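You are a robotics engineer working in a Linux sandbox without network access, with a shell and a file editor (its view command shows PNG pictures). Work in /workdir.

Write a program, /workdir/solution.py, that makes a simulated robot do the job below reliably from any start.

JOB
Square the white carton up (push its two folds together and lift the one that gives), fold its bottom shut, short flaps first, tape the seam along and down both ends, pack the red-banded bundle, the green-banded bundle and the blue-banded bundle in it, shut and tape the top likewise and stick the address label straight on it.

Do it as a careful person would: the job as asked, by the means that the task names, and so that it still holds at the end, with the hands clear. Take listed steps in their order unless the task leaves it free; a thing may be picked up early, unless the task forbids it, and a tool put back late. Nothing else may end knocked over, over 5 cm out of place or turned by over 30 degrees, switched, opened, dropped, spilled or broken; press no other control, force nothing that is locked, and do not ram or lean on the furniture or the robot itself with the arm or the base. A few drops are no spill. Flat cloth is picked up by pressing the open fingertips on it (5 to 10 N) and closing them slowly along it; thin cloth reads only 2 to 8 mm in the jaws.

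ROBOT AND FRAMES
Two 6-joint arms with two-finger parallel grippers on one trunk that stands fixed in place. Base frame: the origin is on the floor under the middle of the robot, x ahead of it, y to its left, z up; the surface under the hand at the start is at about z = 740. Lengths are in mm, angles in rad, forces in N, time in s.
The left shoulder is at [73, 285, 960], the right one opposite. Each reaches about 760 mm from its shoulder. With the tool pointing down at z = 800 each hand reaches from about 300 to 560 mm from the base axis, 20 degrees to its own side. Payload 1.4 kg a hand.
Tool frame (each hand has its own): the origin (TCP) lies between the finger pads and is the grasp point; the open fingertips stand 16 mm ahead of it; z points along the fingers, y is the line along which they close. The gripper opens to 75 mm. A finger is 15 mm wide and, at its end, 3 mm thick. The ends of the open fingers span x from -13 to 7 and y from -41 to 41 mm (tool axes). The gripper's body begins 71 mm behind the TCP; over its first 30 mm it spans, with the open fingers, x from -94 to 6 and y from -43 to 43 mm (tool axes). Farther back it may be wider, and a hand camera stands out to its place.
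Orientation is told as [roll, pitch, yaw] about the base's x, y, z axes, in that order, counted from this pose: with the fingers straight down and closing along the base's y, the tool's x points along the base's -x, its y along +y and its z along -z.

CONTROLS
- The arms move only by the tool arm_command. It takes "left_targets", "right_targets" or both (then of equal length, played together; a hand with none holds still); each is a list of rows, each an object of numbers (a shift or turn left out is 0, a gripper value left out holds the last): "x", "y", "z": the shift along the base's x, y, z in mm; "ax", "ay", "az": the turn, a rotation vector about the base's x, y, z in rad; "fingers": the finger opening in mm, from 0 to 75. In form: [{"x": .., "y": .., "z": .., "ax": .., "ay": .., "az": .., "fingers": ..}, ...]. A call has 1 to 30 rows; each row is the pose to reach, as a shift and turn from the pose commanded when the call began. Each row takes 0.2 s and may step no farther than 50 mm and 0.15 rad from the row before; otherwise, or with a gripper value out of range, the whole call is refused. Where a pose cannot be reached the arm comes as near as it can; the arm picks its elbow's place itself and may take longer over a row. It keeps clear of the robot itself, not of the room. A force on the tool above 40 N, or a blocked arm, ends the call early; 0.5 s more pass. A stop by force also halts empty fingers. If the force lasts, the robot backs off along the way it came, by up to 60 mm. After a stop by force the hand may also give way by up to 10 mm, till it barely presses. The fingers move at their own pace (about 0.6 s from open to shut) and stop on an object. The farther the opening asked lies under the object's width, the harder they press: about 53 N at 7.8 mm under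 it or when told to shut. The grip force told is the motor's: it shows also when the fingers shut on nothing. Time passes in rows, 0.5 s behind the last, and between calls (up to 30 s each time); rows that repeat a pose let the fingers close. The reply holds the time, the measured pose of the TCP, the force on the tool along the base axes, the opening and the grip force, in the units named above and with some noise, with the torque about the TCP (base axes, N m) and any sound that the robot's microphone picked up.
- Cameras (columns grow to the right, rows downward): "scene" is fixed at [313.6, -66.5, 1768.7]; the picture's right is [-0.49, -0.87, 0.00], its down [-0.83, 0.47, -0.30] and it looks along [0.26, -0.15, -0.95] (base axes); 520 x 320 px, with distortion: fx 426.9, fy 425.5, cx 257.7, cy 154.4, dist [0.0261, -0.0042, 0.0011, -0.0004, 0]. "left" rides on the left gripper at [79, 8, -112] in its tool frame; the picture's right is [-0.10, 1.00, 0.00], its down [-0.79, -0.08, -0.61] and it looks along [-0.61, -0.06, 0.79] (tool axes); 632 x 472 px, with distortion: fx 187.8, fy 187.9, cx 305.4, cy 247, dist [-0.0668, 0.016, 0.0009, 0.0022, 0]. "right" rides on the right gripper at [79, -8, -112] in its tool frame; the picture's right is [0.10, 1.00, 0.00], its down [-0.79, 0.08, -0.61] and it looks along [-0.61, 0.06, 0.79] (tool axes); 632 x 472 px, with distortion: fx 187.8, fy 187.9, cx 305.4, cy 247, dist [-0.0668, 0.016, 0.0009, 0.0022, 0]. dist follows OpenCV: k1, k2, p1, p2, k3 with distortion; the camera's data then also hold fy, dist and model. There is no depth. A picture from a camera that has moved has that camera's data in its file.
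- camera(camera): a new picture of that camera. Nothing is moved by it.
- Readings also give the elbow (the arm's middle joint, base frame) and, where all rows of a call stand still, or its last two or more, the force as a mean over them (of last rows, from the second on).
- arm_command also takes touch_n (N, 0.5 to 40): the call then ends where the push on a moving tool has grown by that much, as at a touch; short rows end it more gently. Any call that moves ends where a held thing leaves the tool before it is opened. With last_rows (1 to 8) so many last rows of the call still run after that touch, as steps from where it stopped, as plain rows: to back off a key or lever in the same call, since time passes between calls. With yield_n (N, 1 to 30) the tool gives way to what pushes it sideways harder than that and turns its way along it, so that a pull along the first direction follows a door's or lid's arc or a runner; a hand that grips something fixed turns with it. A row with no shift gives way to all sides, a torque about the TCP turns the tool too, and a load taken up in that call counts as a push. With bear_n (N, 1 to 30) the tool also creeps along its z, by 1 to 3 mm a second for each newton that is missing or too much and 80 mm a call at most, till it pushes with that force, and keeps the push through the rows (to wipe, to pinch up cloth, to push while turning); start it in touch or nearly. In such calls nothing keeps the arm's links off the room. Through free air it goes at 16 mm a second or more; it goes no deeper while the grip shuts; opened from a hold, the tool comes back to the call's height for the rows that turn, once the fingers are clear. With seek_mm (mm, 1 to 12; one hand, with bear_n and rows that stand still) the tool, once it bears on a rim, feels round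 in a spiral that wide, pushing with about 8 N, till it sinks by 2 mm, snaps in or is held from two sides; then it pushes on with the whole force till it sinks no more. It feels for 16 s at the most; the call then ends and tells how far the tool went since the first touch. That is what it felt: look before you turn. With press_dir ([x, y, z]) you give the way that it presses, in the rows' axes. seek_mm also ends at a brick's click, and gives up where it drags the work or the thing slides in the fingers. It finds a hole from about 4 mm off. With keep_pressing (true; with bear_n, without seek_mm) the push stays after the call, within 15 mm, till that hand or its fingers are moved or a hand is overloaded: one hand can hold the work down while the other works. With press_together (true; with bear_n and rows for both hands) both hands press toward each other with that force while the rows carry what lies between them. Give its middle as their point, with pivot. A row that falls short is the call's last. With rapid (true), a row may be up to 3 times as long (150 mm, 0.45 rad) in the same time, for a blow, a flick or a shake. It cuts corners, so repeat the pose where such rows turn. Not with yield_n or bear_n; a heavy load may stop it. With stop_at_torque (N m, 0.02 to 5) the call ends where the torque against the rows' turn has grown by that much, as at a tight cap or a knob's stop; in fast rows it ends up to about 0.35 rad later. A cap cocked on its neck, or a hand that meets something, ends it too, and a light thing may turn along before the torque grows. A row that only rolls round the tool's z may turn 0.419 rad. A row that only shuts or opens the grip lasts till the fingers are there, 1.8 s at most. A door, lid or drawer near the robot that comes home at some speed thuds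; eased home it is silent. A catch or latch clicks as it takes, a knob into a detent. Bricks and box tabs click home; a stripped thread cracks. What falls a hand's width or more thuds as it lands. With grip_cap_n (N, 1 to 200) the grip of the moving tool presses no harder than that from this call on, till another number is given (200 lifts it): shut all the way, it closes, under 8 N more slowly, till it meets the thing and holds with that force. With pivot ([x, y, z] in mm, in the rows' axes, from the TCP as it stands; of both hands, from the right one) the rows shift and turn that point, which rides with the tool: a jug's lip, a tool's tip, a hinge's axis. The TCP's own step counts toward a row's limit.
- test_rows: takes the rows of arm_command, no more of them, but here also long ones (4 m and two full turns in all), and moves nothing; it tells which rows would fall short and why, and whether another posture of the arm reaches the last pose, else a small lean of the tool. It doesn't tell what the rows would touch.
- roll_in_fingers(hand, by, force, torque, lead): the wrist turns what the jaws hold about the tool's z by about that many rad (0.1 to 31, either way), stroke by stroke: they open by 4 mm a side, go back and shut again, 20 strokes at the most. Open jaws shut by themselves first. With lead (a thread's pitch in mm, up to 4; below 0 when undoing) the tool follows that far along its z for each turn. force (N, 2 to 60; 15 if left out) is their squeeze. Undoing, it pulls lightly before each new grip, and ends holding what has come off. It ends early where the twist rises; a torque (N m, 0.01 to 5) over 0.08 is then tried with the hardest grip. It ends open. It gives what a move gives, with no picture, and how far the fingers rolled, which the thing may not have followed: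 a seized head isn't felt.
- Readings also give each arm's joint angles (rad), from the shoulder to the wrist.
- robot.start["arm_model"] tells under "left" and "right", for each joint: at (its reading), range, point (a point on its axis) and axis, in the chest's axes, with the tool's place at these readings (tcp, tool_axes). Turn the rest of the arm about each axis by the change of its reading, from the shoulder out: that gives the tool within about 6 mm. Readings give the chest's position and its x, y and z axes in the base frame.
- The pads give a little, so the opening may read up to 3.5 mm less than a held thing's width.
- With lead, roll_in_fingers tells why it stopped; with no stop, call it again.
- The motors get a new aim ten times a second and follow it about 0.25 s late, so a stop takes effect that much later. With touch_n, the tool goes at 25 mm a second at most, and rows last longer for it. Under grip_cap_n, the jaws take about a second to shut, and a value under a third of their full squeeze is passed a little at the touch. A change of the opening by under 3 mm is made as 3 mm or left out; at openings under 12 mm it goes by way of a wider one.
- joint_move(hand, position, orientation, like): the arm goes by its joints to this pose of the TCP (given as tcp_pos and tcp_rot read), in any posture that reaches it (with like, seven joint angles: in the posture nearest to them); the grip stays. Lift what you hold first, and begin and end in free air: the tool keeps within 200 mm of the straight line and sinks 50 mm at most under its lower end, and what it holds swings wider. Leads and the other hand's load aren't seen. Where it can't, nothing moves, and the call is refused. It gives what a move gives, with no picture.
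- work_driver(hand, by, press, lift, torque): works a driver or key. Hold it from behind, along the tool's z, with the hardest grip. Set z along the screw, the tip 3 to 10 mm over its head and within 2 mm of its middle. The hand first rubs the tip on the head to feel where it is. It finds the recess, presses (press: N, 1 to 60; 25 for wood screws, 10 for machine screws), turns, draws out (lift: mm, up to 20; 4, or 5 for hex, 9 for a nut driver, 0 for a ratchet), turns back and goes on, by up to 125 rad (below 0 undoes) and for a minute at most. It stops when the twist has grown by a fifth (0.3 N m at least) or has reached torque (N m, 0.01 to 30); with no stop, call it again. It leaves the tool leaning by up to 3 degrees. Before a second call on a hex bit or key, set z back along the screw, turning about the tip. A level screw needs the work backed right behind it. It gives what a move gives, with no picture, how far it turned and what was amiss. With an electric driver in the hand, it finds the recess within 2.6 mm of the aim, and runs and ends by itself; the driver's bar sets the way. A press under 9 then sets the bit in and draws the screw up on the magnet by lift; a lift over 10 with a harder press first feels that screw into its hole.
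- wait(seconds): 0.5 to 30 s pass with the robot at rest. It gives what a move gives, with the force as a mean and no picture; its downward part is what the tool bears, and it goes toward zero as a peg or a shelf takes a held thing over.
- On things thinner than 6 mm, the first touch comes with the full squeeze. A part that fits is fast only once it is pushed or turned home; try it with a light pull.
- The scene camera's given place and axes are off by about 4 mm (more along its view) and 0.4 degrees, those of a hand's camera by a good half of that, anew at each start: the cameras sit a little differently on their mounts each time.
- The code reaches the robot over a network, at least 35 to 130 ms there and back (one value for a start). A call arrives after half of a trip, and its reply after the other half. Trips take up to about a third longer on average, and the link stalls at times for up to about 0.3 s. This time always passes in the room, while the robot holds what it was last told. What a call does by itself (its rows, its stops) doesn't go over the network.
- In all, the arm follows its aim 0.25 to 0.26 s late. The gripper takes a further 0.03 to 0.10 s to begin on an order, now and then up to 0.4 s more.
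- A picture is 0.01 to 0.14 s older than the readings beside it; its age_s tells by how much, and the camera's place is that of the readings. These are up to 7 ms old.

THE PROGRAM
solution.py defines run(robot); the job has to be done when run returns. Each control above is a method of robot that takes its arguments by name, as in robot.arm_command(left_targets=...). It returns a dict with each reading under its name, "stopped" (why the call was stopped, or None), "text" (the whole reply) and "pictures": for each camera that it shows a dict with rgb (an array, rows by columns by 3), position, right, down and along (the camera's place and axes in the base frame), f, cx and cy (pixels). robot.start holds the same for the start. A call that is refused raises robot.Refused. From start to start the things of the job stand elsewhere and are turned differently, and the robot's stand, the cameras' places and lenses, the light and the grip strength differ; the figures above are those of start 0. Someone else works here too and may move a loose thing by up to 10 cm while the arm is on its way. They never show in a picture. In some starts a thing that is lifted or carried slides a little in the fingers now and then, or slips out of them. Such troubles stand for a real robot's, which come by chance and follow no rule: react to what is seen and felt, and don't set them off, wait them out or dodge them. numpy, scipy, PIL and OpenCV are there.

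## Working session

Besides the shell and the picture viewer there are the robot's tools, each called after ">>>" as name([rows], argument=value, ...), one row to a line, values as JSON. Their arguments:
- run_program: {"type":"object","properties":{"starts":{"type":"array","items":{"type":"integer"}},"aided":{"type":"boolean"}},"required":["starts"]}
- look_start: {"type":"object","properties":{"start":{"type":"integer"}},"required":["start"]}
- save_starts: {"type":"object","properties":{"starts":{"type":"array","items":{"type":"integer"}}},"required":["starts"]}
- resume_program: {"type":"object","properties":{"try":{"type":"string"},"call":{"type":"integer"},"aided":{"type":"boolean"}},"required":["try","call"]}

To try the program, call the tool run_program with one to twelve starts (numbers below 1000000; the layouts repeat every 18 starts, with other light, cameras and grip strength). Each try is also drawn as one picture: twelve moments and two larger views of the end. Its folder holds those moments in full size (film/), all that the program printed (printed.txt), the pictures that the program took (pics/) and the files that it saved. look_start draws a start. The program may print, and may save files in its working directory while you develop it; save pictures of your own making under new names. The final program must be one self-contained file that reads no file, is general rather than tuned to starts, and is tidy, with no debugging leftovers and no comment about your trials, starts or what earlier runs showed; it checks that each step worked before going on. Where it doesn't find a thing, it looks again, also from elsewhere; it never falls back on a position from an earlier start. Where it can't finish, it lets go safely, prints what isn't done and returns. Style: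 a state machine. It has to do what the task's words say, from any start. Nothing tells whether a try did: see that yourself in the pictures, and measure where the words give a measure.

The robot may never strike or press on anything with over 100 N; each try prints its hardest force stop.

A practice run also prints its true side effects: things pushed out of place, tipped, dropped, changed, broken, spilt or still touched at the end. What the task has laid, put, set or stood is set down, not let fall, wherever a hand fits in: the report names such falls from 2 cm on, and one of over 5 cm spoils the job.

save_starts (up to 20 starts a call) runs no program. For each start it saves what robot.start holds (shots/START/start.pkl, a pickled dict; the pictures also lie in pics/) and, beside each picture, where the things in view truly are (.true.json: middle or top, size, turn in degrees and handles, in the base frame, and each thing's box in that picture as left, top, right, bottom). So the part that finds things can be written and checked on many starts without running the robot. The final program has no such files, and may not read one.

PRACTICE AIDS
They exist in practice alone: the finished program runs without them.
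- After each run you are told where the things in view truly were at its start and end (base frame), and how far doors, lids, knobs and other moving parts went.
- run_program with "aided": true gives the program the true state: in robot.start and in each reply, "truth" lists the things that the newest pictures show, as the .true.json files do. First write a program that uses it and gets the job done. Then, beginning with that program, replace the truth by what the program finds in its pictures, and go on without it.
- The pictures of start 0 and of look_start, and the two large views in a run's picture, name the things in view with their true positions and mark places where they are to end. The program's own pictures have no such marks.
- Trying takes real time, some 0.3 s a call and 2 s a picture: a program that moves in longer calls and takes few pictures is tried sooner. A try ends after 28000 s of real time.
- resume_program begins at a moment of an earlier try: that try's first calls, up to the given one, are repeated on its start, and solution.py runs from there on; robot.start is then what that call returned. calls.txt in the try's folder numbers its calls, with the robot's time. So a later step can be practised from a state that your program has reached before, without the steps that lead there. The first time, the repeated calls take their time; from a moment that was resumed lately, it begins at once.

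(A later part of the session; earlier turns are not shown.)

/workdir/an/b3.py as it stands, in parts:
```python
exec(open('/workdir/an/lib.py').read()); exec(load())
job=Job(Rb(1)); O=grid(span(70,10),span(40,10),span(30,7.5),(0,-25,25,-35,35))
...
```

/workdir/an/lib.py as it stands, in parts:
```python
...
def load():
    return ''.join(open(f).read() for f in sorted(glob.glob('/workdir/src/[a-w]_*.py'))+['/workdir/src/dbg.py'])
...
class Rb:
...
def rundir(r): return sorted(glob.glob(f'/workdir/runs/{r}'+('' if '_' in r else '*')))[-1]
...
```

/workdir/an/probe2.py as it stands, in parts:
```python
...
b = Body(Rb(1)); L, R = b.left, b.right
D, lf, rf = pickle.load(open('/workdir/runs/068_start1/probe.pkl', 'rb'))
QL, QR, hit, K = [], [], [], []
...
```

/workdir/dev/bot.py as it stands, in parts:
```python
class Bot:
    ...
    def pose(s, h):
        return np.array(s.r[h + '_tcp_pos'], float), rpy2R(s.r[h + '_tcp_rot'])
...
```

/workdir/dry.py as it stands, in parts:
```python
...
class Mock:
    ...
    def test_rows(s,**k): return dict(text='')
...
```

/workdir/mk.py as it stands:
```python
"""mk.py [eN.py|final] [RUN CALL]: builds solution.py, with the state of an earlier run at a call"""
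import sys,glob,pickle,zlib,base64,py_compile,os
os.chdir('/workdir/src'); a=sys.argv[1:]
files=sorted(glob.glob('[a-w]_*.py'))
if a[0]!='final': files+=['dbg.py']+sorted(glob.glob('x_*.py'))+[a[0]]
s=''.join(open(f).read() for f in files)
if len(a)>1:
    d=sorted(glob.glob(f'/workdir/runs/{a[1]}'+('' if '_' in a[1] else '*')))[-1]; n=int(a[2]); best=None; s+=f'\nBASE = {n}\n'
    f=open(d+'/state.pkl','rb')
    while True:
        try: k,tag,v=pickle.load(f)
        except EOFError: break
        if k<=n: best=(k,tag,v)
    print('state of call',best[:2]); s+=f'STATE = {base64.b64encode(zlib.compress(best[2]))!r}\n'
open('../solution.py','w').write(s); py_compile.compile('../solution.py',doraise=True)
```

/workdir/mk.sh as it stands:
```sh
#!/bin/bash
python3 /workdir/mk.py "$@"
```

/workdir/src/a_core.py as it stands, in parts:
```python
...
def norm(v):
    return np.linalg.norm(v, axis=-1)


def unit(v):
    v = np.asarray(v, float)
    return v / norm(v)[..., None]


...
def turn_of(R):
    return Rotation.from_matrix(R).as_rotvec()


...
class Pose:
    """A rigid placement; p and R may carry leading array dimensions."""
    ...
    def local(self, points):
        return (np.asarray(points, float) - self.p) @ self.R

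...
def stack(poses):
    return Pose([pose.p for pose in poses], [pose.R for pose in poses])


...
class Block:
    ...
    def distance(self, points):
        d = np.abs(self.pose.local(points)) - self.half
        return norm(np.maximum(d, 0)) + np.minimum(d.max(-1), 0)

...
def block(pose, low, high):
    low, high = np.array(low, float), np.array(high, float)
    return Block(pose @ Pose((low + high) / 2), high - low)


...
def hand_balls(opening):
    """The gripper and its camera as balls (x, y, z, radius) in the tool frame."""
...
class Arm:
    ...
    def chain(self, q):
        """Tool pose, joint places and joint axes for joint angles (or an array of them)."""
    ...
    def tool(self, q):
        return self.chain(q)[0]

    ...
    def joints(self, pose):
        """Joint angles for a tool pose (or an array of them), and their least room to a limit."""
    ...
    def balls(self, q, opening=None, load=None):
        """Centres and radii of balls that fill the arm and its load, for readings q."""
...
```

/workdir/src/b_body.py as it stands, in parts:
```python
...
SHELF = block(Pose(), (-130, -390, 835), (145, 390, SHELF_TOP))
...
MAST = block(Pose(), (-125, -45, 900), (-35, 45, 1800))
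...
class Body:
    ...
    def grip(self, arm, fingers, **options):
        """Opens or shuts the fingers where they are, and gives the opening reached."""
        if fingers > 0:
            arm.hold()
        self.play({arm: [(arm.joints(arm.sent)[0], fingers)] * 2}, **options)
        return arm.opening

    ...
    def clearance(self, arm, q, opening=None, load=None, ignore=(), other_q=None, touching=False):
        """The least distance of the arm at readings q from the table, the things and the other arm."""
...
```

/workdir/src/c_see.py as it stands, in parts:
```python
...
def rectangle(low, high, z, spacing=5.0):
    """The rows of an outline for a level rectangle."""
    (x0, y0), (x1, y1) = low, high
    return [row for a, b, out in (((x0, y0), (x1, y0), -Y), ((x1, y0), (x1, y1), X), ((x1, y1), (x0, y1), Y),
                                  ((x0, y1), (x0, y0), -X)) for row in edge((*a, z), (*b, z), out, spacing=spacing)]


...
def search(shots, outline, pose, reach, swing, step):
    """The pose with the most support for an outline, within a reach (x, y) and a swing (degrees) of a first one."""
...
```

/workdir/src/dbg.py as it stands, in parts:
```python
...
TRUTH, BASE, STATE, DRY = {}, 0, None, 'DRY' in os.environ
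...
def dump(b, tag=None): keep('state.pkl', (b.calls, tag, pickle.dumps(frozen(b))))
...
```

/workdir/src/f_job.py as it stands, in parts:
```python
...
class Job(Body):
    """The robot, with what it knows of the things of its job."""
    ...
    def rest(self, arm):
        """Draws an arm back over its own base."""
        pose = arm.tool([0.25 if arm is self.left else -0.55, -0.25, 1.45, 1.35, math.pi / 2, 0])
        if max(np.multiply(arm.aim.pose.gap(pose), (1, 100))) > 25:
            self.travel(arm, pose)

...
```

```bash
cd /workdir && cat old/x/x_lib.py old/x/x_pinch.py old/e/e30.py old/x/x_iron.py old/x/x_shut.py old/e/e59.py
```

```text
EDGE = np.array([7.0, 0, 16])
def wall(): return TRUTH['white carton left wall']['now']
def edge_pose(C, side, tilt, lean=0.0, gap=0.0):
    z = np.array([-side * math.tan(tilt), lean, -1]); R = C.R @ axes(z, x=-side * X)
    return Pose(C.at([side * (185 + gap), 0, 15 * math.sin(tilt) + 3 * abs(lean)]) - R @ EDGE, R)
def fold_poses(b, arm, K, side, end, angles, r=60, places=(-35, 0, 35), steepest=0.75, **kw):
    spots, scores = [], []; was = dict(K.angles)
    for phi in angles:
        K.angles[side, end] = phi * DEG
        if kw.get('both'): K.angles[kw['both'], end] = phi * DEG
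        put(b, K); f = K.flap(side, end, phi * DEG)
        opts = [f.at([s, r, 6]) for s in places]; spots.append((opts, f))
        steep = np.clip(steepest + (TURNS[:, :, 2] @ f.R[:, 2]), 0, None) + kw.get('cost', 0)
        scores.append([b.fitness(arm, p, opening=0, ignore=kw.get('ignore', ())) - steep for p in opts])
    K.angles = was; put(b, K)
    res = [b.sequence([s[k] for s in scores]) for k in range(len(places))]; k = int(np.argmax([r[1] for r in res])); print('fold', [round(float(r[1]), 2) for r in res])
    return [(Pose(o[k] - Rm @ TIP, Rm), f) for (o, f), Rm in zip(spots, res[k][0])]
def level(P):
    """nearest pose that stands level"""
    R = P.R.copy(); k = int(np.abs(R[2]).argmax()); up = np.sign(R[2, k]) * R[:, k]
    return Pose(P.p, turn(np.cross(up, Z)) @ R)
def lathe(b, K, goal, angle, spot, force=8):
    L, R = b.left, b.right; start = K.pose; n = int(abs(angle) / (16 * DEG)) + 1; height = TABLE + 165
    end = Pose(goal.p, goal.R @ about(X, -angle)); path = [start]
    for t in np.linspace(0, 1, n + 1):
        P = start.toward(end, t); P = Pose([P.p[0], P.p[1], height], P.R @ about(X, t * angle)); path.append(P)
    path.append(goal)
    O = [(a, r) for a in (0, 12, -12, 25, -25, 40, -40) for r in range(0, 360, 15)]
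    grips = [tip_pose(Pose(R=about(X, r * DEG)), about(X, -r * DEG) @ (spot + [-113 - 7 * abs(math.sin(a * DEG)), 0, 0]), (math.cos(a * DEG), 0, math.sin(a * DEG)), y=Y) for a, r in O]
    G = Pose([g.p for g in grips], [g.R for g in grips]); sl, sr = [], []
    for P in path:
        K.pose = P; put(b, K); sl.append(b.rate(L, P @ G, opening=44, touching=True, ignore=('arm',)))
        sr.append(b.fitness(R, P.at(spot + [116, 0, 0]), opening=0, ignore=('arm',)) - np.clip(0.6 + TURNS[:, :, 2] @ P.R[:, 0], 0, None))
    sl = np.min(sl, 0) - np.array([abs(a) / 200 for a, r in O]); g = grips[int(sl.argmax())]; turns, worst = b.sequence(sr, stiff=2); print('lathe', sl.max(), O[int(sl.argmax())], worst, turns[0][:, 2] @ start.R, turns[-1][:, 2] @ goal.R)
    K.pose = start; put(b, K)
    PL = [P @ g for P in path]; PR = [Pose(P.at(spot + [116, 0, 0]) - T @ TIP, T) for P, T in zip(path, turns)]; xs = [P.R[:, 0] for P in path]
    b.travel(R, PR[0] + 22 * xs[0], 0); b.travel(L, PL[0] + -22 * xs[0], 44)
    b.follow({L: [Step(PL[0] + -2 * xs[0])], R: [Step(PR[0] + 2 * xs[0])]}, 40); show_box(b, 'near')
    def step(k, F, d=0): return {L: Step(PL[k] + d * Z, F * xs[k]), R: Step(PR[k] + d * Z, -F * xs[k])}
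    def go(*steps, speed=100): b.follow({a: [s[a] for s in steps] for a in b.arms}, speed); F = show_box(b).pose; brief(b, L, F); brief(b, R, F)
    go(step(0, force), speed=40); go(step(1, force)); [go(step(k, force), speed=70) for k in range(2, len(path) - 1)]
    go(step(-1, force, 10), step(-1, force, -2), speed=50); go(step(-1, 0), speed=40)
    b.follow({L: [Step(PL[-1] + -25 * xs[-1])], R: [Step(PR[-1] + 25 * xs[-1])]}, 60); return show_box(b, 'done')
def pinches(K, flaps, depth=10, steps=8):
    """Tool poses in the carton's frame that take a flap by an edge."""
    out, names = [], []
    for side, end in flaps:
        f = K.at(Pose()).flap(side, end); w = (HALF[1] if SIDES[side][0] else HALF[0]) - 3
        spots = [((s * (w - 18), FLAP - depth), -Y) for s in np.linspace(-1, 1, 7)] + [((s * (w - depth), r), -s * X) for s in (1, -1) for r in (45, 60)]
        for (s, r), inward in spots:
            for a in range(-75, 76, steps):
                for sg in (1, -1):
                    R = axes(about(Z, a * DEG) @ inward, y=sg * Z)
                    out.append(f @ Pose(np.array([s, r, 1.5]) - R @ [-3, 0, 4], R)); names.append((side, end, round(s), r, 'free' if inward[1] else 'side', a, sg))
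    return Pose([p.p for p in out], [p.R for p in out]), names
def lying(x, y, yaw): return Pose([x, y, TABLE + 78], about(Z, yaw * DEG) @ about(X, -90 * DEG))
def s2(x, y, yaw): return Pose([x, y, TABLE + 127.5], about(Z, yaw * DEG) @ about(X, math.pi))
def box_balls(K):
    pts = []
    for B in K.blocks().values():
        pts += [B.pose.at([a, c, 0]) for a in np.linspace(-1, 1, int(B.half[0] / 22) + 1) * (B.half[0] - 4) for c in np.array([-1, 1]) * (B.half[1] - 4)]
    return np.array(pts)
def grip_scores(b, arm, K, P, G, names, **kw):
    was = K.pose; K.pose = P; put(b, K); own = np.array([f'carton {n[0]} flap {n[1]}' for n in names]); r = np.zeros(len(names))
    for o in set(own): r[own == o] = b.rate(arm, P @ G[own == o], opening=24, touching=True, ignore=('arm', o))
    K.pose = was; put(b, K); return r
def drop(b, K): [b.things.pop(n, None) for n in K.blocks()]
def plan_hold(b, K, flaps, goals, arms, cost=0.0):
    G, names = pinches(K, flaps); opts = []; goals = Pose([g.p for g in goals], [g.R for g in goals])
    for arm in arms:
        put(b, K); r0 = np.minimum(b.rate(arm, K.pose @ G, opening=24, touching=True, ignore=('carton',)), hand_room(K.at(Pose()), G, 24) / 8); keep = np.argsort(-r0)[:50]; drop(b, K)
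        E = goals[:, None] @ G[keep]
        r = np.minimum(np.minimum(arm.reach(E)[1], arm.reach(E + 50 * Z)[1]) / 0.25, 1); r = np.minimum(r, r0[keep]) + 0.2 * (r + r0[keep]) - np.reshape(cost, (-1, 1))
        i, j = np.unravel_index(np.argsort(-r, axis=None)[:60], r.shape)
        r = np.minimum(r[i, j], 1.4 * b.rate(arm, E[i, j], opening=24, touching=True, ignore=('arm',))); k = r.argmax(); opts.append((r[k], arm, keep[j[k]], goals[i[k]]))
    r, arm, k, goal = max(opts, key=lambda o: o[0]); print('hold', arm.name, names[k], round(r, 2), goal.p, round(yaw_of(goal) / DEG)); put(b, K)
    return arm, G[k], goal
def take(b, K, arm, g):
    P = K.pose @ g; b.travel(arm, P + -45 * P.R[:, 2], 30); b.settle(arm); b.move(arm, P, speed=50); b.grip(arm, 0); print('o', arm.opening)
def bring(b, K, arm, g, goal, swing=True):
    K2 = K if DRY else show_box(b, 'grip'); drop(b, K)
    pts = arm.true_pose().local(box_balls(K2)); arm.load = np.c_[pts, np.full(len(pts), 5.0)]
    b.shift(arm, 30 * Z, speed=60); show_box(b, 'up'); drop(b, K); E = goal @ g
    if swing: b.travel(arm, E + 30 * Z, pace=0.7)
    else: b.move(arm, E + 30 * Z)
    show_box(b, 'there'); drop(b, K)
    b.move(arm, E, speed=40); show_box(b, 'down'); brief(b, arm); b.grip(arm, 30); arm.load = np.zeros((0, 4)); b.shift(arm, -45 * E.R[:, 2], speed=60)
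    if DRY: K = K.at(goal); put(b, K); return K
    return show_box(b, 'free')
def hand_room(K, G, opening, skip=None):
    B = hand_balls(opening); c = G.at(B[:, :3])
    return np.min([(t.distance(c) - B[:, 3]).min(-1) for n, t in K.blocks().items() if n != skip], 0)
def run(robot):
    b = Body(robot); restore(b); L, R = b.left, b.right; true_things(b)
    K = show_box(b); K.pose = level(K.pose); b.travel(R, Pose([330, -420, 1000], READ_UPRIGHT))
    spots = [(x, y, a) for a in range(-60, 0, 6) for x, y in ((450, -150), (470, -110), (440, -110))]
    arm, g, goal = plan_hold(b, K, [('left', -1)], [s2(*s) for s in spots], [L]); take(b, K, arm, g)
    K = bring(b, K, arm, g, goal); K.pose = level(K.pose)
    arm, g, goal = plan_hold(b, K, [('front', -1), ('back', -1)], [s2(440, -160, -72)], [L]); take(b, K, arm, g)
    K = bring(b, K, arm, g, goal); K.pose = level(K.pose); K.skew = 0; put(b, K)
    P = fold_pair(b, K, SHORT, -1, (0, 15, 30, 45, 60, 75, 90, 105, 120, 135))
    b.follow({a: [Step(P[a][k][0] + 8 * P[a][k][1].R[:, 2]) for k in (-1, -3, -4, -5, -6)] for a in b.arms}, 80); show_box(b)
    b.follow({a: [Step(a.aim.pose + 40 * Z)] for a in b.arms}, 80); show_box(b)
    for t in (20,): b.note(robot.wait(seconds=t)); snap(b, L); show_box(b, f'wait {t}')
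    print(' ' * 2500)
def stack(P): return Pose([p.p for p in P], [p.R for p in P])
def bar_point(sg): return np.array([-40, sg * 65.0, -58])
def bar_pose(spot, way, sg, pitch=10, roll=0):
    """The lower finger's ridge (sg: the side of the tool's y that is down) on a spot, the fingers pointing along way."""
    R = axes(way * math.cos(pitch * DEG) - Z * math.sin(pitch * DEG), y=-sg * Z) @ about(Z, roll * DEG)
    return Pose(spot - R @ bar_point(sg), R)
HEEL_TIP, HEEL_WAY = np.array([-12.0, 0, 15]), unit([81.0, 0, 80])
def heel_pose(spot, way, slope, back, yaw=0, roll=0):
    """The heel of the shut fingers on a spot, back mm behind their tips; they point along way and rise by slope."""
    d = about(Z, yaw * DEG) @ way * math.cos(slope * DEG) + Z * math.sin(slope * DEG)
    R = axes(d, x=Z) @ about(Z, roll * DEG) @ axes(HEEL_WAY, x=X).T
    pt = HEEL_TIP - back * HEEL_WAY + Y * np.sign(-R[2, 1]) * (3 + 0.22 * back) * min(1, abs(roll) / 15)
    return Pose(spot - R @ pt, R), pt

SHORT_PLAN = [(0, 18, 3), (0, 18, 6.5), (12, 17, 7.5), (25, 15, 8), (40, 12, 7.5), (55, 8, 7), (70, 3, 6.5), (85, -4, 6.5), (97, -14, 6.5), (106, -22, 6.5)]
def short_iron(b, K, arm, side, end, back=35):
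    way = -K.wall(side, end).R[:, 2]; opts = []; drop(b, K)
    def steps(yaw, roll, s):
        out = []
        for phi, slope, V in SHORT_PLAN:
            P, pt = heel_pose(K.flap(side, end, phi * DEG).at([s, FLAP, BOARD]) - 8 * Z, way, slope, back, yaw, roll)
            out.append(Step(P, V * (0.15 * way - Z), 0, pt))
        return out
    walls = [t for n, t in K.blocks().items() if side not in n and ('flap' not in n or n.endswith(f' {end}'))]; B = hand_balls(0)
    for yaw in (-30, -20, -10, 0, 10, 20, 30):
        for roll in (-45, -30, -15, 0, 15, 30, 45):
            for s in (-25, 0, 25):
                P = stack([x.pose for x in steps(yaw, roll, s)]); c = P.at(B[:, :3]); room = min((t.distance(c) - B[:, 3]).min() for t in walls)
                opts.append((min(b.rate(arm, P, opening=0, ignore=('arm',)).min(), room / 15) - abs(roll) / 300 - abs(yaw) / 200 - abs(s) / 300, yaw, roll, s))
    r, yaw, roll, s = max(opts); print('iron', arm.name, side, round(r, 2), yaw, roll, s); put(b, K); S = steps(yaw, roll, s)
    b.travel(arm, S[0].pose + 28 * Z, 0); b.settle(arm); extra = 0
    for x, p in zip(S, SHORT_PLAN):
        b.follow({arm: [Step(x.pose, x.push - extra * Z, 0, x.point)]}, 60); K2 = show_box(b, p[0]); brief(b, arm, K.wall(side, end) @ Pose([0, 46.5, 0]), x.point)
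        if p[0] > 20: extra = np.clip(extra + 0.1 * (arm.true_pose().at(x.point) - x.pose.at(x.point))[2], -3, 3)
    b.follow({arm: [Step(S[-3].pose), Step(S[-6].pose + 25 * Z)]}, 80)
    if DRY: K = K.folded({(side, end): 56 * DEG}); put(b, K); return K
    return show_box(b, 'free')
def drive(b, arm, steps, F, tags, gain=0.1, first=3):
    extra = 0
    for k, (x, tag) in enumerate(zip(steps, tags)):
        b.follow({arm: [Step(x.pose, x.push - extra * Z, x.fingers, x.point)]}, 60); show_box(b, tag); brief(b, arm, F, x.point)
        if k >= first: extra = np.clip(extra + gain * (arm.true_pose().at(x.point) - x.pose.at(x.point))[2], -3, 3)
def lid(K): return K.pose @ Pose(50.5 * Z)
def iron_short(b, K, arm, side, plan):
    way = -K.wall(side).R[:, 2]; opts = []; drop(b, K)
    def steps(yaw, roll, s):
        out = []
        for phi, slope, V in plan:
            P, pt = heel_pose(K.flap(side, TOP, phi * DEG).at([s, FLAP, BOARD]) - 8 * Z, way, slope, 35, yaw, roll)
            out.append(Step(P, V * (0.15 * way - Z), 0, pt))
        return out
    walls = [t for n, t in K.blocks().items() if side not in n and not n.endswith('-1')]; B = hand_balls(0)
    for yaw in (-30, -20, -10, 0, 10, 20, 30):
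        for roll in (-45, -30, -15, 0, 15, 30, 45):
            for s in (-25, 0, 25):
                P = stack([x.pose for x in steps(yaw, roll, s)]); c = P.at(B[:, :3]); room = min((t.distance(c) - B[:, 3]).min() for t in walls)
                opts.append((min(b.rate(arm, P, opening=0, ignore=('arm',)).min(), room / 15) - abs(roll) / 300 - abs(yaw) / 200 - abs(s) / 300, yaw, roll, s))
    r, yaw, roll, s = max(opts); print('iron', arm.name, side, round(r, 2), yaw, roll, s); put(b, K); S = steps(yaw, roll, s)
    b.travel(arm, S[0].pose + 28 * Z, 0); b.settle(arm); drive(b, arm, S, lid(K), [p[0] for p in plan], first=3)
    b.follow({arm: [Step(S[-2].pose), Step(S[4].pose + 25 * Z)]}, 80)
    if DRY: K = K.folded({(side, TOP): 50 * DEG}); put(b, K); return K
    K = show_box(b, 'free'); K.pose = level(K.pose); return K
def again(b, K, **a):
    if DRY: K = K.folded({(s, TOP): v * DEG for s, v in a.items()}); put(b, K); return K
    K = show_box(b); K.pose = level(K.pose); return K
def shut(b, K, plan):
    L, R = b.left, b.right
    K = iron_short(b, K, L, 'left', plan); home(b, L)
    K = iron_short(b, K, R, 'right', plan); F = lid(K); t = -F.R[:, 0]
    def hold(h, V):
        P, pt = heel_pose(F.at([-5, 18, h]), t, 0, 59, 0, -8); return Step(P, -V * Z, 0, pt)
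    def bar(side, phi, V, roll):
        n = -K.wall(side).R[:, 2]
        return Step(bar_pose(K.flap(side, TOP, phi * DEG).at([0, FLAP, BOARD]) + 90 * t, -t, 1, 8, np.sign(n[0]) * roll), V * (0.12 * n - Z), 75, bar_point(1))
    def tips(h, V):
        P, pt = heel_pose(F.at([65, -32, h]), t, -14, 0, 0, -8); return Step(P, -V * Z, 0, pt)
    b.travel(R, hold(90, 0).pose, 0); b.settle(R); drive(b, R, [hold(*x) for x in ((45, 1), (30, 5), (15, 8), (2, 11), (0, 12))], F, 'abcde', first=9); K = again(b, K, left=90, right=90)
    S = [bar('front', *x) for x in ((0, 3, 12), (0, 7, 12), (12, 9, 12), (25, 9.5, 10), (40, 9, 8), (55, 8.5, 5), (70, 8, 2), (82, 8, 0), (90, 9, 0))]
    b.travel(L, S[0].pose + 25 * Z, 75); b.settle(L); drive(b, L, S[:5], F, (0, 0, 12, 25, 40))
    b.follow({R: [hold(10, 0), Step(hold(60, 0).pose + -30 * t), Step(hold(110, 0).pose + -80 * t)]}, 80); show_box(b, 'R off')
    drive(b, L, S[5:], F, (55, 70, 82, 90), first=9); K = again(b, K, front=90); F = lid(K); t = -F.R[:, 0]
    b.travel(R, tips(30, 0).pose, 0); b.settle(R); drive(b, R, [tips(4, 3), tips(4, 11)], F, 'ab', first=9)
    S = [bar('back', *x) for x in ((0, 3, 12), (0, 7, 12), (12, 9, 12), (25, 9.5, 10), (40, 8.5, 8), (55, 7, 5), (70, 6.5, 2), (90, 8, 0), (90, 12, 0))]
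    b.follow({L: [Step(L.true_pose()), Step(L.true_pose() + 100 * Z), Step(S[0].pose + 25 * Z)]}, 100); b.settle(L); show_box(b, 'over')
    drive(b, L, S, F, (0, 0, 12, 25, 40, 55, 70, 90, 90), first=9)
    b.follow({R: [tips(4, 0), tips(50, 0)]}, 80); return again(b, K, back=90)
def run(robot):
    b = Body(robot); restore(b); L, R = b.left, b.right
    for n in list(b.things):
        if 'bundle' in n: del b.things[n]
    K = show_box(b); K.pose = level(K.pose)
    K = shut(b, K, SHORT_PLAN[:8] + [(96, -8, 6.5)]); snap(b, R, 'r0')
    print(' ' * 2500)
```

```bash
cd /workdir && grep -H "robot's body" runs/*/printed.txt | cut -c1-150 | awk -F: '{print $1}' | sort | uniq -c; grep -h SHORT runs/*/printed.txt | sed 's/.*(row [0-9]*: //; s/;.*//' | sort | uniq -c
```

```text
      1 runs/013_start1/printed.txt
      1 runs/023_start1/printed.txt
      3 runs/073_start1/printed.txt
      1 runs/078_start0/printed.txt
      4 runs/078_start13/printed.txt
      2 runs/078_start15/printed.txt
      1 runs/078_start16/printed.txt
      3 runs/078_start3/printed.txt
      2 runs/078_start5/printed.txt
      7 runs/078_start6/printed.txt
      4 runs/078_start7/printed.txt
      2 runs/081_start0/printed.txt
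     15 runs/081_start6/printed.txt
      2 runs/081_start9/printed.txt
      1 the arm can't take that pose from this posture
     14 the arm would meet the other arm
     47 the arm would meet the robot's body
```

```bash
cd /workdir && cat old/e/e54.py | cut -c1-260; d=$(grep -l test_rows runs/*/solution.py | head -20); echo $d; for f in $d; do grep -v '^ *$' $(dirname $f)/printed.txt | tail -5 | cut -c1-400; done
```

```text
def run(robot):
    b = Body(robot); restore(b); L, R = b.left, b.right; rng = np.random.default_rng(3); out = []
    b.things = {'shelf': SHELF}
    for a in b.arms: a.errors *= 0; a.load = np.zeros((0, 4))
    def row(arm, P): return dict(zip(('x', 'y', 'z', 'ax', 'ay', 'az'), map(float, np.r_[P.p - arm.sent.p, turn_of(P.R @ arm.sent.R.T)])))
    q0 = {a: a.joints(a.sent)[0] for a in b.arms}
    while len(out) < (3 if DRY else 260):
        q = {}
        for a in b.arms:
            while True:
                P = Pose(np.array([rng.uniform(280, 520), rng.uniform(-220, 150), rng.uniform(850, 1080)]), TURNS[rng.integers(len(TURNS))]); qq, room = a.joints(P)
                if room > 0.1 and P.R[2, 2] < 0.2 and b.clearance(a, qq, ignore=('arm',)) > 25: q[a] = qq; break
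        # right goes first, then the left closes in
        mid = np.array([0.2, 0.2, 1.8, 1.0, 1.57, 0]); 
        cl = lambda ql, qr: float(b.clearance(L, ql, other_q=qr))
        if cl(q[L], q[R]) > -25 or cl(mid, q[R]) < 70: continue
        path = np.linspace(mid, q[L], 200); c = b.clearance(L, path, other_q=q[R]); k0 = int(np.argmax(c < 65)); k1 = int(np.argmax(c < -24))
        ql = [(q0[L] + mid) / 2, mid, mid, mid] + list(np.linspace(mid, path[k0], 4)[1:]) + list(np.linspace(path[k0], path[k1], 22)); qr = [q0[R], q0[R], (q0[R] + q[R]) / 2] + [q[R]] * (len(ql) - 3)
        try: r = robot.test_rows(left_targets=[row(L, L.tool(x)) for x in ql], right_targets=[row(R, R.tool(x)) for x in qr])
        except robot.Refused as e: print(e); continue
        out.append((ql, qr, r.get('text')))
        if len(out) < 3: print(r.get('text')[:700], [k for k in r])
    pickle.dump((out, L.fingers, R.fingers), open('probe.pkl', 'wb')); print(' ' * 2500)
runs/013_start1/solution.py runs/068_start1/solution.py
[22]lift r [ 15.9 -52.5  74.5] off[-172.6  -52.5   59. ] F[-1.1  0.2  0.8] o0 BW=178@[306,-268,749] Bb=0 Bt=0 C:[468, -65, 742] yaw -128.0 tilt 0 Fb=0 Ft=0 LW=2@[443,-96,749] Lt=0 RW=2@[399,-151,743] Rb=-0
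[23]lift r [ 16.2 -51.7  87.2] off[-172.3  -51.7   57.7] F[-1.   0.2  1.4] o0 BW=178@[306,-268,749] Bb=0 Bt=0 C:[468, -65, 742] yaw -128.0 tilt 0 Fb=0 Ft=0 LW=2@[443,-96,749] Lt=0 RW=2@[399,-151,743] Rb=-0
[28] r [172.7  -4.8   2.9] off[-20.8  -4.8   1.4] F[-0.7 -3.6  1.6] o0 BW=178@[307,-266,749] Bb=0 Bt=0 Fb=0 Ft=0 LW=2@[444,-94,749] Lb=0 Lt=0 RW=2@[400,-148,743] Rb=-0 Rt=0
BW=178@[307,-266,749] Bb=0 Bt=0 Fb=0 Ft=0 LW=2@[444,-94,749] Lb=0 Lt=0 RW=2@[400,-148,743] Rb=-0
{'stopped': None, 'text': "left hand would fall short: row 14, 15 (row 14: the arm would meet the robot's body; short by 12.0 mm and 0.0 rad; no clear posture reaches the last pose from here)", 'left hand would fall short': "row 14, 15 (row 14: the arm would meet the robot's body; short by 12.0 mm and 0.0 rad; no clear posture reaches the last pose from here)", 'truth': [{'name': 'red-banded bundl
left hand would fall short: row 19, 20, 21, 22, 23, 24, 25, 26, 27, 28, 29 (row 19: the arm would meet the other arm; short by 5.0 mm and 0.035 rad; another posture of the arm reaches the last pose) ['stopped', 'text', 'left hand would fall short', 'pictures']
left hand would fall short: row 29 (row 29: the arm would meet the other arm; short by 7.0 mm and 0.07 rad; another posture of the arm reaches the last pose) ['stopped', 'text', 'left hand would fall short', 'pictures']
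```

```bash
cd /workdir && cat > src/e3.py <<'EOF'
def main(job):
    b = job; robot = job.robot; rng = np.random.default_rng(5); out = []
    for a in b.arms: job.rest(a)
    def row(arm, P): return dict(zip(('x', 'y', 'z', 'ax', 'ay', 'az'), map(float, np.r_[P.p - arm.sent.p, turn_of(P.R @ arm.sent.R.T)])))
    def dist(a, q):
        c, r = a.balls(q); return (SHELF.distance(c[..., 3:, :]) - r[3:]).min(-1)
    for opening in (75, 0):
        for a in b.arms: job.grip(a, opening)
        n = 0
        while n < (3 if DRY else 300):
            a = b.arms[rng.random() < 0.7]; q0 = a.joints(a.sent)[0]
            P = Pose(np.array([rng.uniform(-20, 330), a.side * rng.uniform(-150, 580), rng.uniform(750, 930)]), Rotation.random(random_state=rng.integers(1 << 30)).as_matrix())
            q, room = a.joints(P)
            if room < 0.1 or P.R[2, 2] > 0.1 or not -12 < dist(a, q) < 8: continue
            c, r = a.balls(q); k = (SHELF.distance(c[3:]) - r[3:]).argmin() + 3
            g = unit(np.array([SHELF.distance(c[k] + e) - SHELF.distance(c[k] - e) for e in np.eye(3)]) + rng.normal(0, 0.2, 3))
            line = stack([P + g * s for s in np.linspace(100, 0, 26)]); ql, rm = a.joints(line)
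            if rm.min() < 0.05 or dist(a, ql[0]) < 70 or g[2] < -0.5: continue
            up = a.joints(line[0] + 60 * Z)
            if up[1] < 0.03: continue
            via = np.vstack([np.linspace(q0, up[0], 5)[1:], ql])
            if dist(a, np.linspace(q0, up[0], 20)).min() < 60 or b.clearance(a, np.linspace(q0, up[0], 20)).min() < 5: continue
            try: rep = robot.test_rows(**{a.name + '_targets': [row(a, a.tool(x)) for x in via]})
            except robot.Refused as e: print(e); n += 1; continue
            out.append((a.name, opening, via, rep.get('text'))); n += 1
    pickle.dump(out, open('probe.pkl', 'wb')); print(len(out))
EOF
./mk.sh e3.py && timeout 300 python3 dry.py shots/1 | grep -v '^ *$' | tail
```

```text
6
end 6
```

>>> run_program(starts=[1], aided=true)

```text
start 1: the program ran to its end; ended at 96 s after 606 calls; force stops 0; side effects: none; picture: runs/082_start1/film.png
truly, at the start (base frame, mm): red-banded bundle middle [689.0, 39.0, 757.0], turned 144.0 degrees; white carton inside top [359.0, -190.0, 818.0], turned -107.0 degrees; green-banded bundle middle [497.0, -15.0, 757.0], turned 33.0 degrees; blue-banded bundle middle [592.0, -75.0, 757.0], turned -135.0 degrees; address label middle [763.0, -82.0, 815.0], turned -155.0 degrees; white carton left bottom flap middle [331.0, -145.0, 748.0], turned to 0.0 degrees (shut 90.0, open 0.0); white carton front bottom flap middle [317.0, -177.0, 742.0], turned to 0.0 degrees (shut 90.0, open 0.0); white carton left wall middle [412.0, -169.0, 748.0], turned to 2.0 degrees (shut 90.0, open 0.0); white carton back bottom flap middle [274.0, -321.0, 751.0], turned to 0.0 degrees (shut 90.0, open 0.0); white carton back wall middle [359.0, -346.0, 751.0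], turned to 178.0 degrees (shut 90.0, open 0.0); white carton left top flap middle [494.0, -193.0, 748.0], turned to 0.0 degrees (shut 90.0, open 0.0); white carton front top flap middle [487.0, -228.0, 742.0], turned to 0.0 degrees (shut 90.0, open 0.0); white carton back top flap middle [444.0, -372.0, 751.0], turned to 0.0 degrees (shut 90.0, open 0.0); red tape gun middle [199.0, -571.0, 769.0], turned -15.0 degrees; carton leaflet middle [647.0, -493.0, 873.0], turned -129.0 degrees
truly, at the end (base frame, mm): red-banded bundle middle [689.0, 39.0, 757.0], turned 144.0 degrees; white carton inside top [359.0, -190.0, 818.0], turned -107.0 degrees; green-banded bundle middle [497.0, -15.0, 757.0], turned 33.0 degrees; blue-banded bundle middle [592.0, -75.0, 757.0], turned -135.0 degrees; address label middle [763.0, -82.0, 815.0], turned -155.0 degrees; red tape gun middle [199.0, -571.0, 769.0], turned -15.0 degrees; white carton back bottom flap middle [274.0, -321.0, 751.0], turned to 0.0 degrees (shut 90.0, open 0.0); white carton back wall middle [359.0, -346.0, 751.0], turned to 178.0 degrees (shut 90.0, open 0.0); white carton back top flap middle [444.0, -372.0, 751.0], turned to 0.0 degrees (shut 90.0, open 0.0)
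truly, parts that move: white carton left bottom flap turns from 90 (shut) to 0 (open) degrees: 0 at the start, 0 to 0 on the way, 0 at the end; white carton front bottom flap turns from 90 (shut) to 0 (open) degrees: 0 at the start, 0 to 0 on the way, 0 at the end; white carton left wall turns from 90 (shut) to 0 (open) degrees: 2 at the start, 2 to 2 on the way, 2 at the end; white carton back bottom flap turns from 90 (shut) to 0 (open) degrees: 0 at the start, 0 to 0 on the way, 0 at the end; white carton back wall turns from 90 (shut) to 0 (open) degrees: 178 at the start, 178 to 178 on the way, 178 at the end; white carton left top flap turns from 90 (shut) to 0 (open) degrees: 0 at the start, 0 to 0 on the way, 0 at the end; white carton front top flap turns from 90 (shut) to 0 (open) degrees: 0 at the start, 0 to 0 on the way, 0 at the end; white carton back top flap turns from 90 (shut) to 0 (open) degrees: 0 at the start, 0 to 0 on the way, 0 at the end
```

```bash
cd /workdir && cat > an/c1.py <<'EOF'
exec(open('/workdir/an/lib.py').read()); exec(load())
import re
job=Job(Rb(1)); out=pickle.load(open(rundir('082')+'/probe.pkl','rb')); D=[]
print(Counter(re.sub(r'.*\(row \d+: ','',t).split(';')[0] if 'short' in t else 'ok' for *_,t in out))
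for name,op,via,t in out:
    m=re.search(r"\(row (\d+): the arm would meet the robot's body",t); a=getattr(job,name)
    if m and int(m.group(1))>5: k=int(m.group(1))-1; D.append((a,op,via[k-1],via[k]))
    elif 'short' not in t: D.append((a,op,via[-1],None))
pickle.dump([(a.name,*r) for a,*r in D],open('/workdir/an/probe.pkl','wb'))
rows=[]
for a,op,q0,q1 in D:
    if q1 is None: continue
    c,r=a.balls((q0+q1)/2,op); d=SHELF.distance(c[3:])-r[3:]; k=d.argmin()+3
    loc=SHELF.pose.local(c[k]); face=(np.abs(loc)-SHELF.half).argmax()
    rows.append((face,r[k],d.min(),*c[k]))
rows=np.array(rows)
for f in range(3):
    for lo,hi in((0,5),(5,15),(15,30),(30,38),(38,60)):
        s=rows[(rows[:,0]==f)&(rows[:,1]>lo)&(rows[:,1]<=hi)]
        if len(s): print(f,lo,hi,len(s),np.percentile(s[:,2],[0,10,50,90,100]).round())
EOF
python3 an/c1.py
```

```text
Counter({"the arm would meet the robot's body": 453, 'ok': 115, 'joint 6 at its end (1 is at the shoulder)': 14, 'joint 4 at its end (1 is at the shoulder)': 14, 'joint 4, 6 at its end (1 is at the shoulder)': 2, 'joint 3, 6 at its end (1 is at the shoulder)': 1, 'joint 3 at its end (1 is at the shoulder)': 1})
0 0 5 36 [ 3.  9. 17. 24. 53.]
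0 5 15 80 [ 3. 12. 17. 29. 43.]
0 15 30 99 [-2.  3. 11. 22. 34.]
0 30 38 14 [-0.  2.  6. 21. 26.]
0 38 60 2 [12. 13. 16. 20. 21.]
1 0 5 14 [42. 42. 44. 52. 54.]
1 5 15 26 [27. 38. 43. 52. 56.]
1 15 30 36 [13. 21. 37. 45. 52.]
1 30 38 2 [32. 32. 36. 39. 39.]
1 38 60 1 [21. 21. 21. 21. 21.]
2 0 5 58 [-1. -0.  2. 40. 97.]
2 5 15 24 [-1.  1.  7. 27. 32.]
2 15 30 44 [-10.  -5.   6.  19.  66.]
2 30 38 9 [-1. -0.  3. 22. 31.]
```

```bash
cd /workdir && cat > an/c2.py <<'EOF'
exec(open('/workdir/an/lib.py').read()); exec(load())
from scipy.optimize import least_squares
job=Job(Rb(1)); D=pickle.load(open('/workdir/an/probe.pkl','rb'))
B=[(getattr(job,n),op,(q0+q1)/2) for n,op,q0,q1 in D if q1 is not None]; OK=[(getattr(job,n),op,q0) for n,op,q0,q1 in D if q1 is None]
def prep(S):
    T=stack([a.tool(q) for a,op,q in S]); pl=np.array([a.chain(q)[1] for a,op,q in S]); return T,pl,np.array([op for a,op,q in S])
PB,PO=prep(B),prep(OK)
# plot of boundary ball centres
im=np.full((900,1500,3),255,np.uint8)
for a,op,q in B:
    c,r=a.balls(q,op); d=SHELF.distance(c[3:])-r[3:]; k=d.argmin()+3; p=c[k]; col=(0,0,255) if r[k]<6 else (0,160,0) if r[k]<15 else (255,0,0)
    g=unit([SHELF.distance(p+e)-SHELF.distance(p-e) for e in np.eye(3)]); p=p-g*r[k]
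    cv2.circle(im,(int(750-p[1]*1.3),int(400-p[0]*1.3)),3,col,-1)
    cv2.circle(im,(int(100+p[0]*2),int(880-(p[2]-740)*1.6)),2,col,-1) if abs(p[1])<390 else None
    cv2.circle(im,(int(600+abs(p[1])*1.6),int(880-(p[2]-740)*1.6)),2,col,-1) if p[0]<145 else None
cv2.rectangle(im,(int(750-390*1.3),int(400-145*1.3)),(int(750+390*1.3),450),(0,0,0))
cv2.rectangle(im,(100,int(880-116*1.6)),(390,int(880-95*1.6)),(0,0,0)); cv2.rectangle(im,(600,int(880-116*1.6)),(int(600+390*1.6),int(880-95*1.6)),(0,0,0))
cv2.imwrite('/workdir/v/a.png',im)
EOF
python3 an/c2.py
```

```text
(no output)
```

View /workdir/v/a.png

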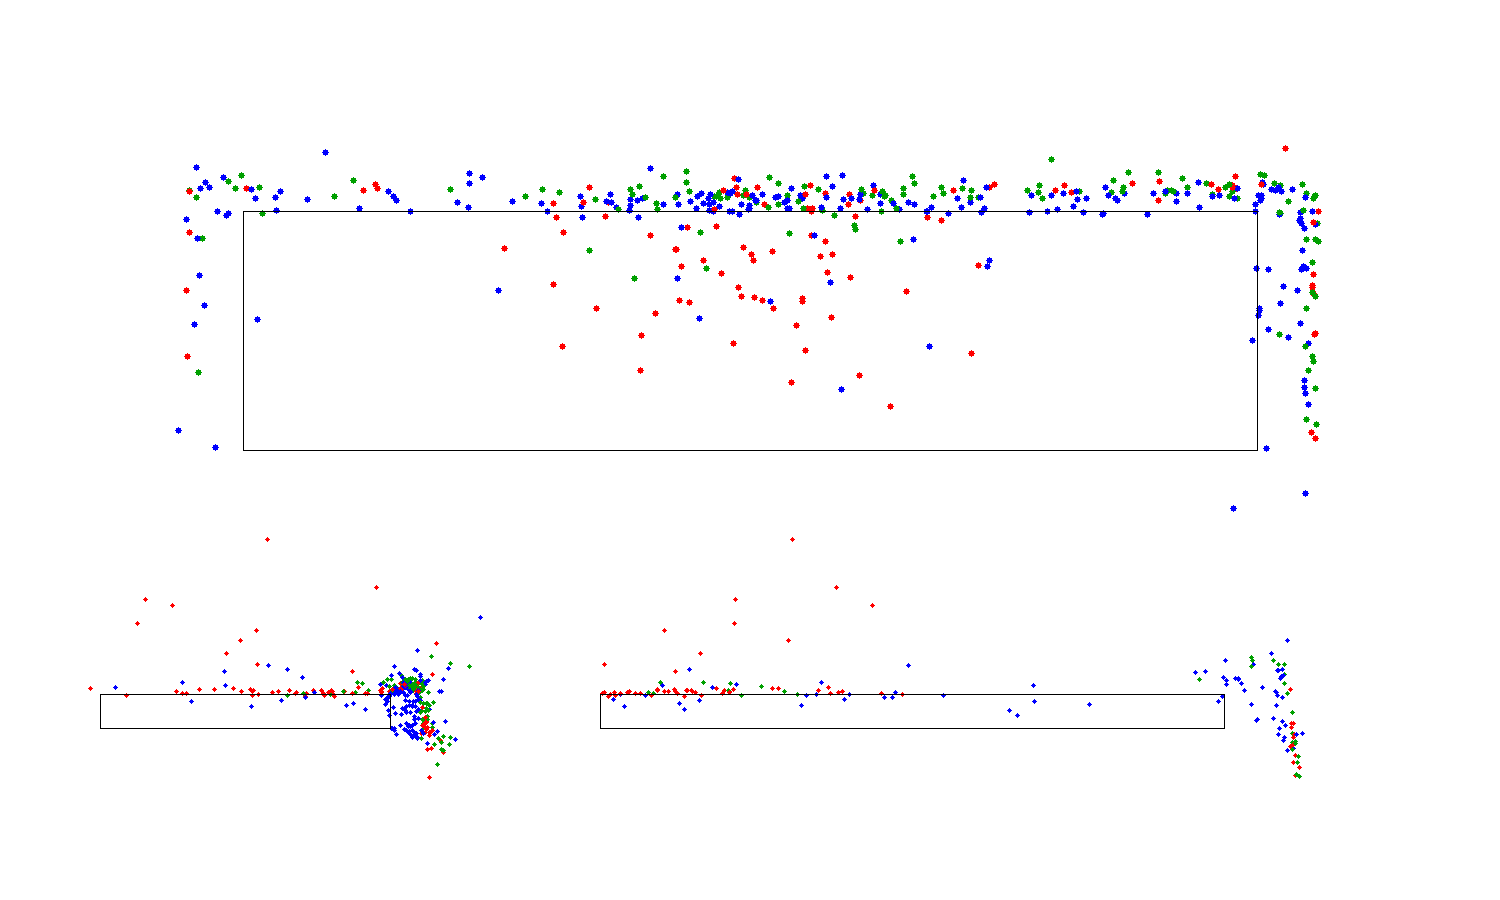

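```bash
cd /workdir && cat >> an/c2.py <<'EOF'
def balls(S):
    C=np.array([a.balls(q,op)[0] for a,op,q in S]); return C, S[0][0].balls(S[0][2])[1]
CB,r=balls(B); CO,_=balls(OK)
for blk in [(163,432,815,857),(165,432,800,857),(160,430,815,856),(163,432,825,857)]:
    T=block(Pose(),(-130,-blk[1],blk[2]),(blk[0],blk[1],blk[3]))
    d=T.distance(CB[:,3:])-r[3:]; k=d.argmin(1)+3; m=d.min(1); mm=(MAST.distance(CB[:,3:])-r[3:]).min(1)
    do=(T.distance(CO[:,3:])-r[3:]).min(1)
    print(blk,np.percentile(m,[0,5,50,90,95,98]).round(),'ok',np.percentile(do,[0,10,50]).round())
T=block(Pose(),(-130,-432,815),(163,432,857)); d=T.distance(CB[:,3:])-r[3:]; k=d.argmin(1)+3; m=d.min(1)
hb=hand_balls(0)
for kk in np.unique(k):
    s=m[k==kk]
    if len(s)>2: print(kk, hb[kk-8] if kk>=8 else '', len(s), np.percentile(s,[0,25,50,75,100]).round())
for i in np.flatnonzero(m>16):
    a,op,q=B[i]; c=CB[i]; base=(norm(c[8:,:2]-a.base[:2])-r[8:]).min(); ob=(norm(c[8:,:2]-a.base[:2]*[1,-1])-r[8:]).min()
    print(round(m[i]),a.name,op,a.tool(q).p.round(),'mast',round((MAST.distance(c[3:])-r[3:]).min()),'base',round(base),round(ob),'cl',round(float(job.clearance(a,q,op,ignore=('arm',)))))
EOF
python3 an/c2.py
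```

```text
(163, 432, 815, 857) [-25. -13.  -1.   6.  11.  27.] ok [-25. -11.  -2.]
(165, 432, 800, 857) [-25. -14.  -3.   2.   9.  26.] ok [-27. -12.  -2.]
(160, 430, 815, 856) [-23. -10.   1.   8.  12.  30.] ok [-22.  -9.  -1.]
(163, 432, 825, 857) [-25. -12.  -1.   8.  15.  27.] ok [-25. -11.  -2.]
8 [-6.  2. 14.  2.] 12 [-4. -2. -1. -0. 31.]
9 [ 4.  2. 14.  2.] 35 [-2. -1.  0.  2. 58.]
12 [4. 3. 5. 3.] 4 [-2.  2.  5.  6.  6.]
13 [-22.    4.5  -7.    4.5] 4 [-3.  1.  4.  5.  5.]
15 [ 3.   4.5 -7.   4.5] 10 [-3. -2.  1.  3. 27.]
17 [-15.   7. -21.   7.] 4 [-4. -3. -2.  0.  4.]
18 [  1.   7. -21.   7.] 13 [-3. -1. -0.  1.  7.]
21 [ -2.  10. -37.  10.] 13 [-4. -2. -0.  1. 52.]
22 [-80.  14. -58.  14.] 20 [-5. -2. -1.  2.  6.]
23 [-55.  14. -58.  14.] 3 [-3. -3. -2.  0.  3.]
25 [ -5.  14. -58.  14.] 11 [-3. -1.  1.  2.  7.]
26 [-77.  26. -86.  19.] 6 [-2.  1.  3.  5. 12.]
28 [-11.  26. -86.  19.] 6 [-11.  -3.   1.   4.  20.]
29 [-6. -2. 14.  2.] 10 [-2. -1.  1.  2. 54.]
30 [ 4. -2. 14.  2.] 34 [-2. -0.  1.  1. 96.]
33 [ 4. -3.  5.  3.] 11 [-1.  0.  1.  5. 11.]
36 [ 3.  -4.5 -7.   4.5] 9 [-3. -1.  0.  6. 15.]
37 [-32.  -7. -21.   7.] 3 [-3. -1.  1.  4.  8.]
40 [-46. -10. -37.  10.] 8 [-5. -2. -2. -1.  2.]
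42 [ -2. -10. -37.  10.] 8 [-2. -0.  5. 13. 20.]
43 [-80. -14. -58.  14.] 17 [-6. -2.  1.  1. 10.]
44 [-55. -14. -58.  14.] 6 [-5. -3. -1.  1.  8.]
45 [-30. -14. -58.  14.] 3 [-3. -3. -2.  1.  4.]
46 [ -5. -14. -58.  14.] 12 [-3.  0.  1.  3. 14.]
47 [-77. -26. -86.  19.] 9 [-5. -5. -4. -2.  7.]
49 [-11. -26. -86.  19.] 7 [-7. -4.  0.  3.  5.]
52 [ -44.    0. -120.   35.] 3 [-8. -8. -8. -6. -4.]
53 [ -44.    0. -155.   35.] 12 [-10.  -8.  -7.  -2.  10.]
54 [ -44.    0. -190.   35.] 9 [-18. -15.  -9.  -7.  -3.]
57 [  82.   -9. -120.   24.] 68 [-22. -10.  -8.  -6.  20.]
58 [  82.    9. -120.   24.] 56 [-25. -11.  -8.  -7.  17.]
18 right 75 [101.  -3. 912.] mast 19 base 140 276 cl -3
20 right 75 [ 160. -485.  842.] mast 259 base 64 662 cl -33
39 right 75 [ 40. -35. 915.] mast 12 base 133 258 cl 16
33 left 75 [ 82. 113. 932.] mast 40 base 34 366 cl -32
54 right 75 [  32. -147.  948.] mast 84 base 36 405 cl -9
17 left 75 [225. 190. 933.] mast 135 base 81 437 cl -38
96 right 75 [  46. -121.  974.] mast 49 base 19 374 cl -22
58 left 75 [ 21.  86. 960.] mast 41 base 50 344 cl -22
20 right 75 [ 212. -388.  877.] mast 227 base 38 530 cl -36
31 right 75 [ 207. -312.  909.] mast 227 base 68 531 cl -7
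18 right 0 [ 197. -323.  848.] mast 325 base 63 624 cl -12
20 right 0 [265. -88. 869.] mast 125 base 207 224 cl -17
25 right 0 [ 61. -71. 896.] mast 69 base 67 349 cl -26
20 right 0 [ 213. -358.  845.] mast 187 base 55 567 cl -19
27 right 0 [ 199. -245.  861.] mast 196 base 63 414 cl -8
52 left 0 [233. 264. 859.] mast 234 base 52 543 cl -23
66 right 0 [ 136. -150.  939.] mast 157 base 24 399 cl -31
44 right 0 [ 21. -88. 917.] mast 15 base 58 339 cl -16
```

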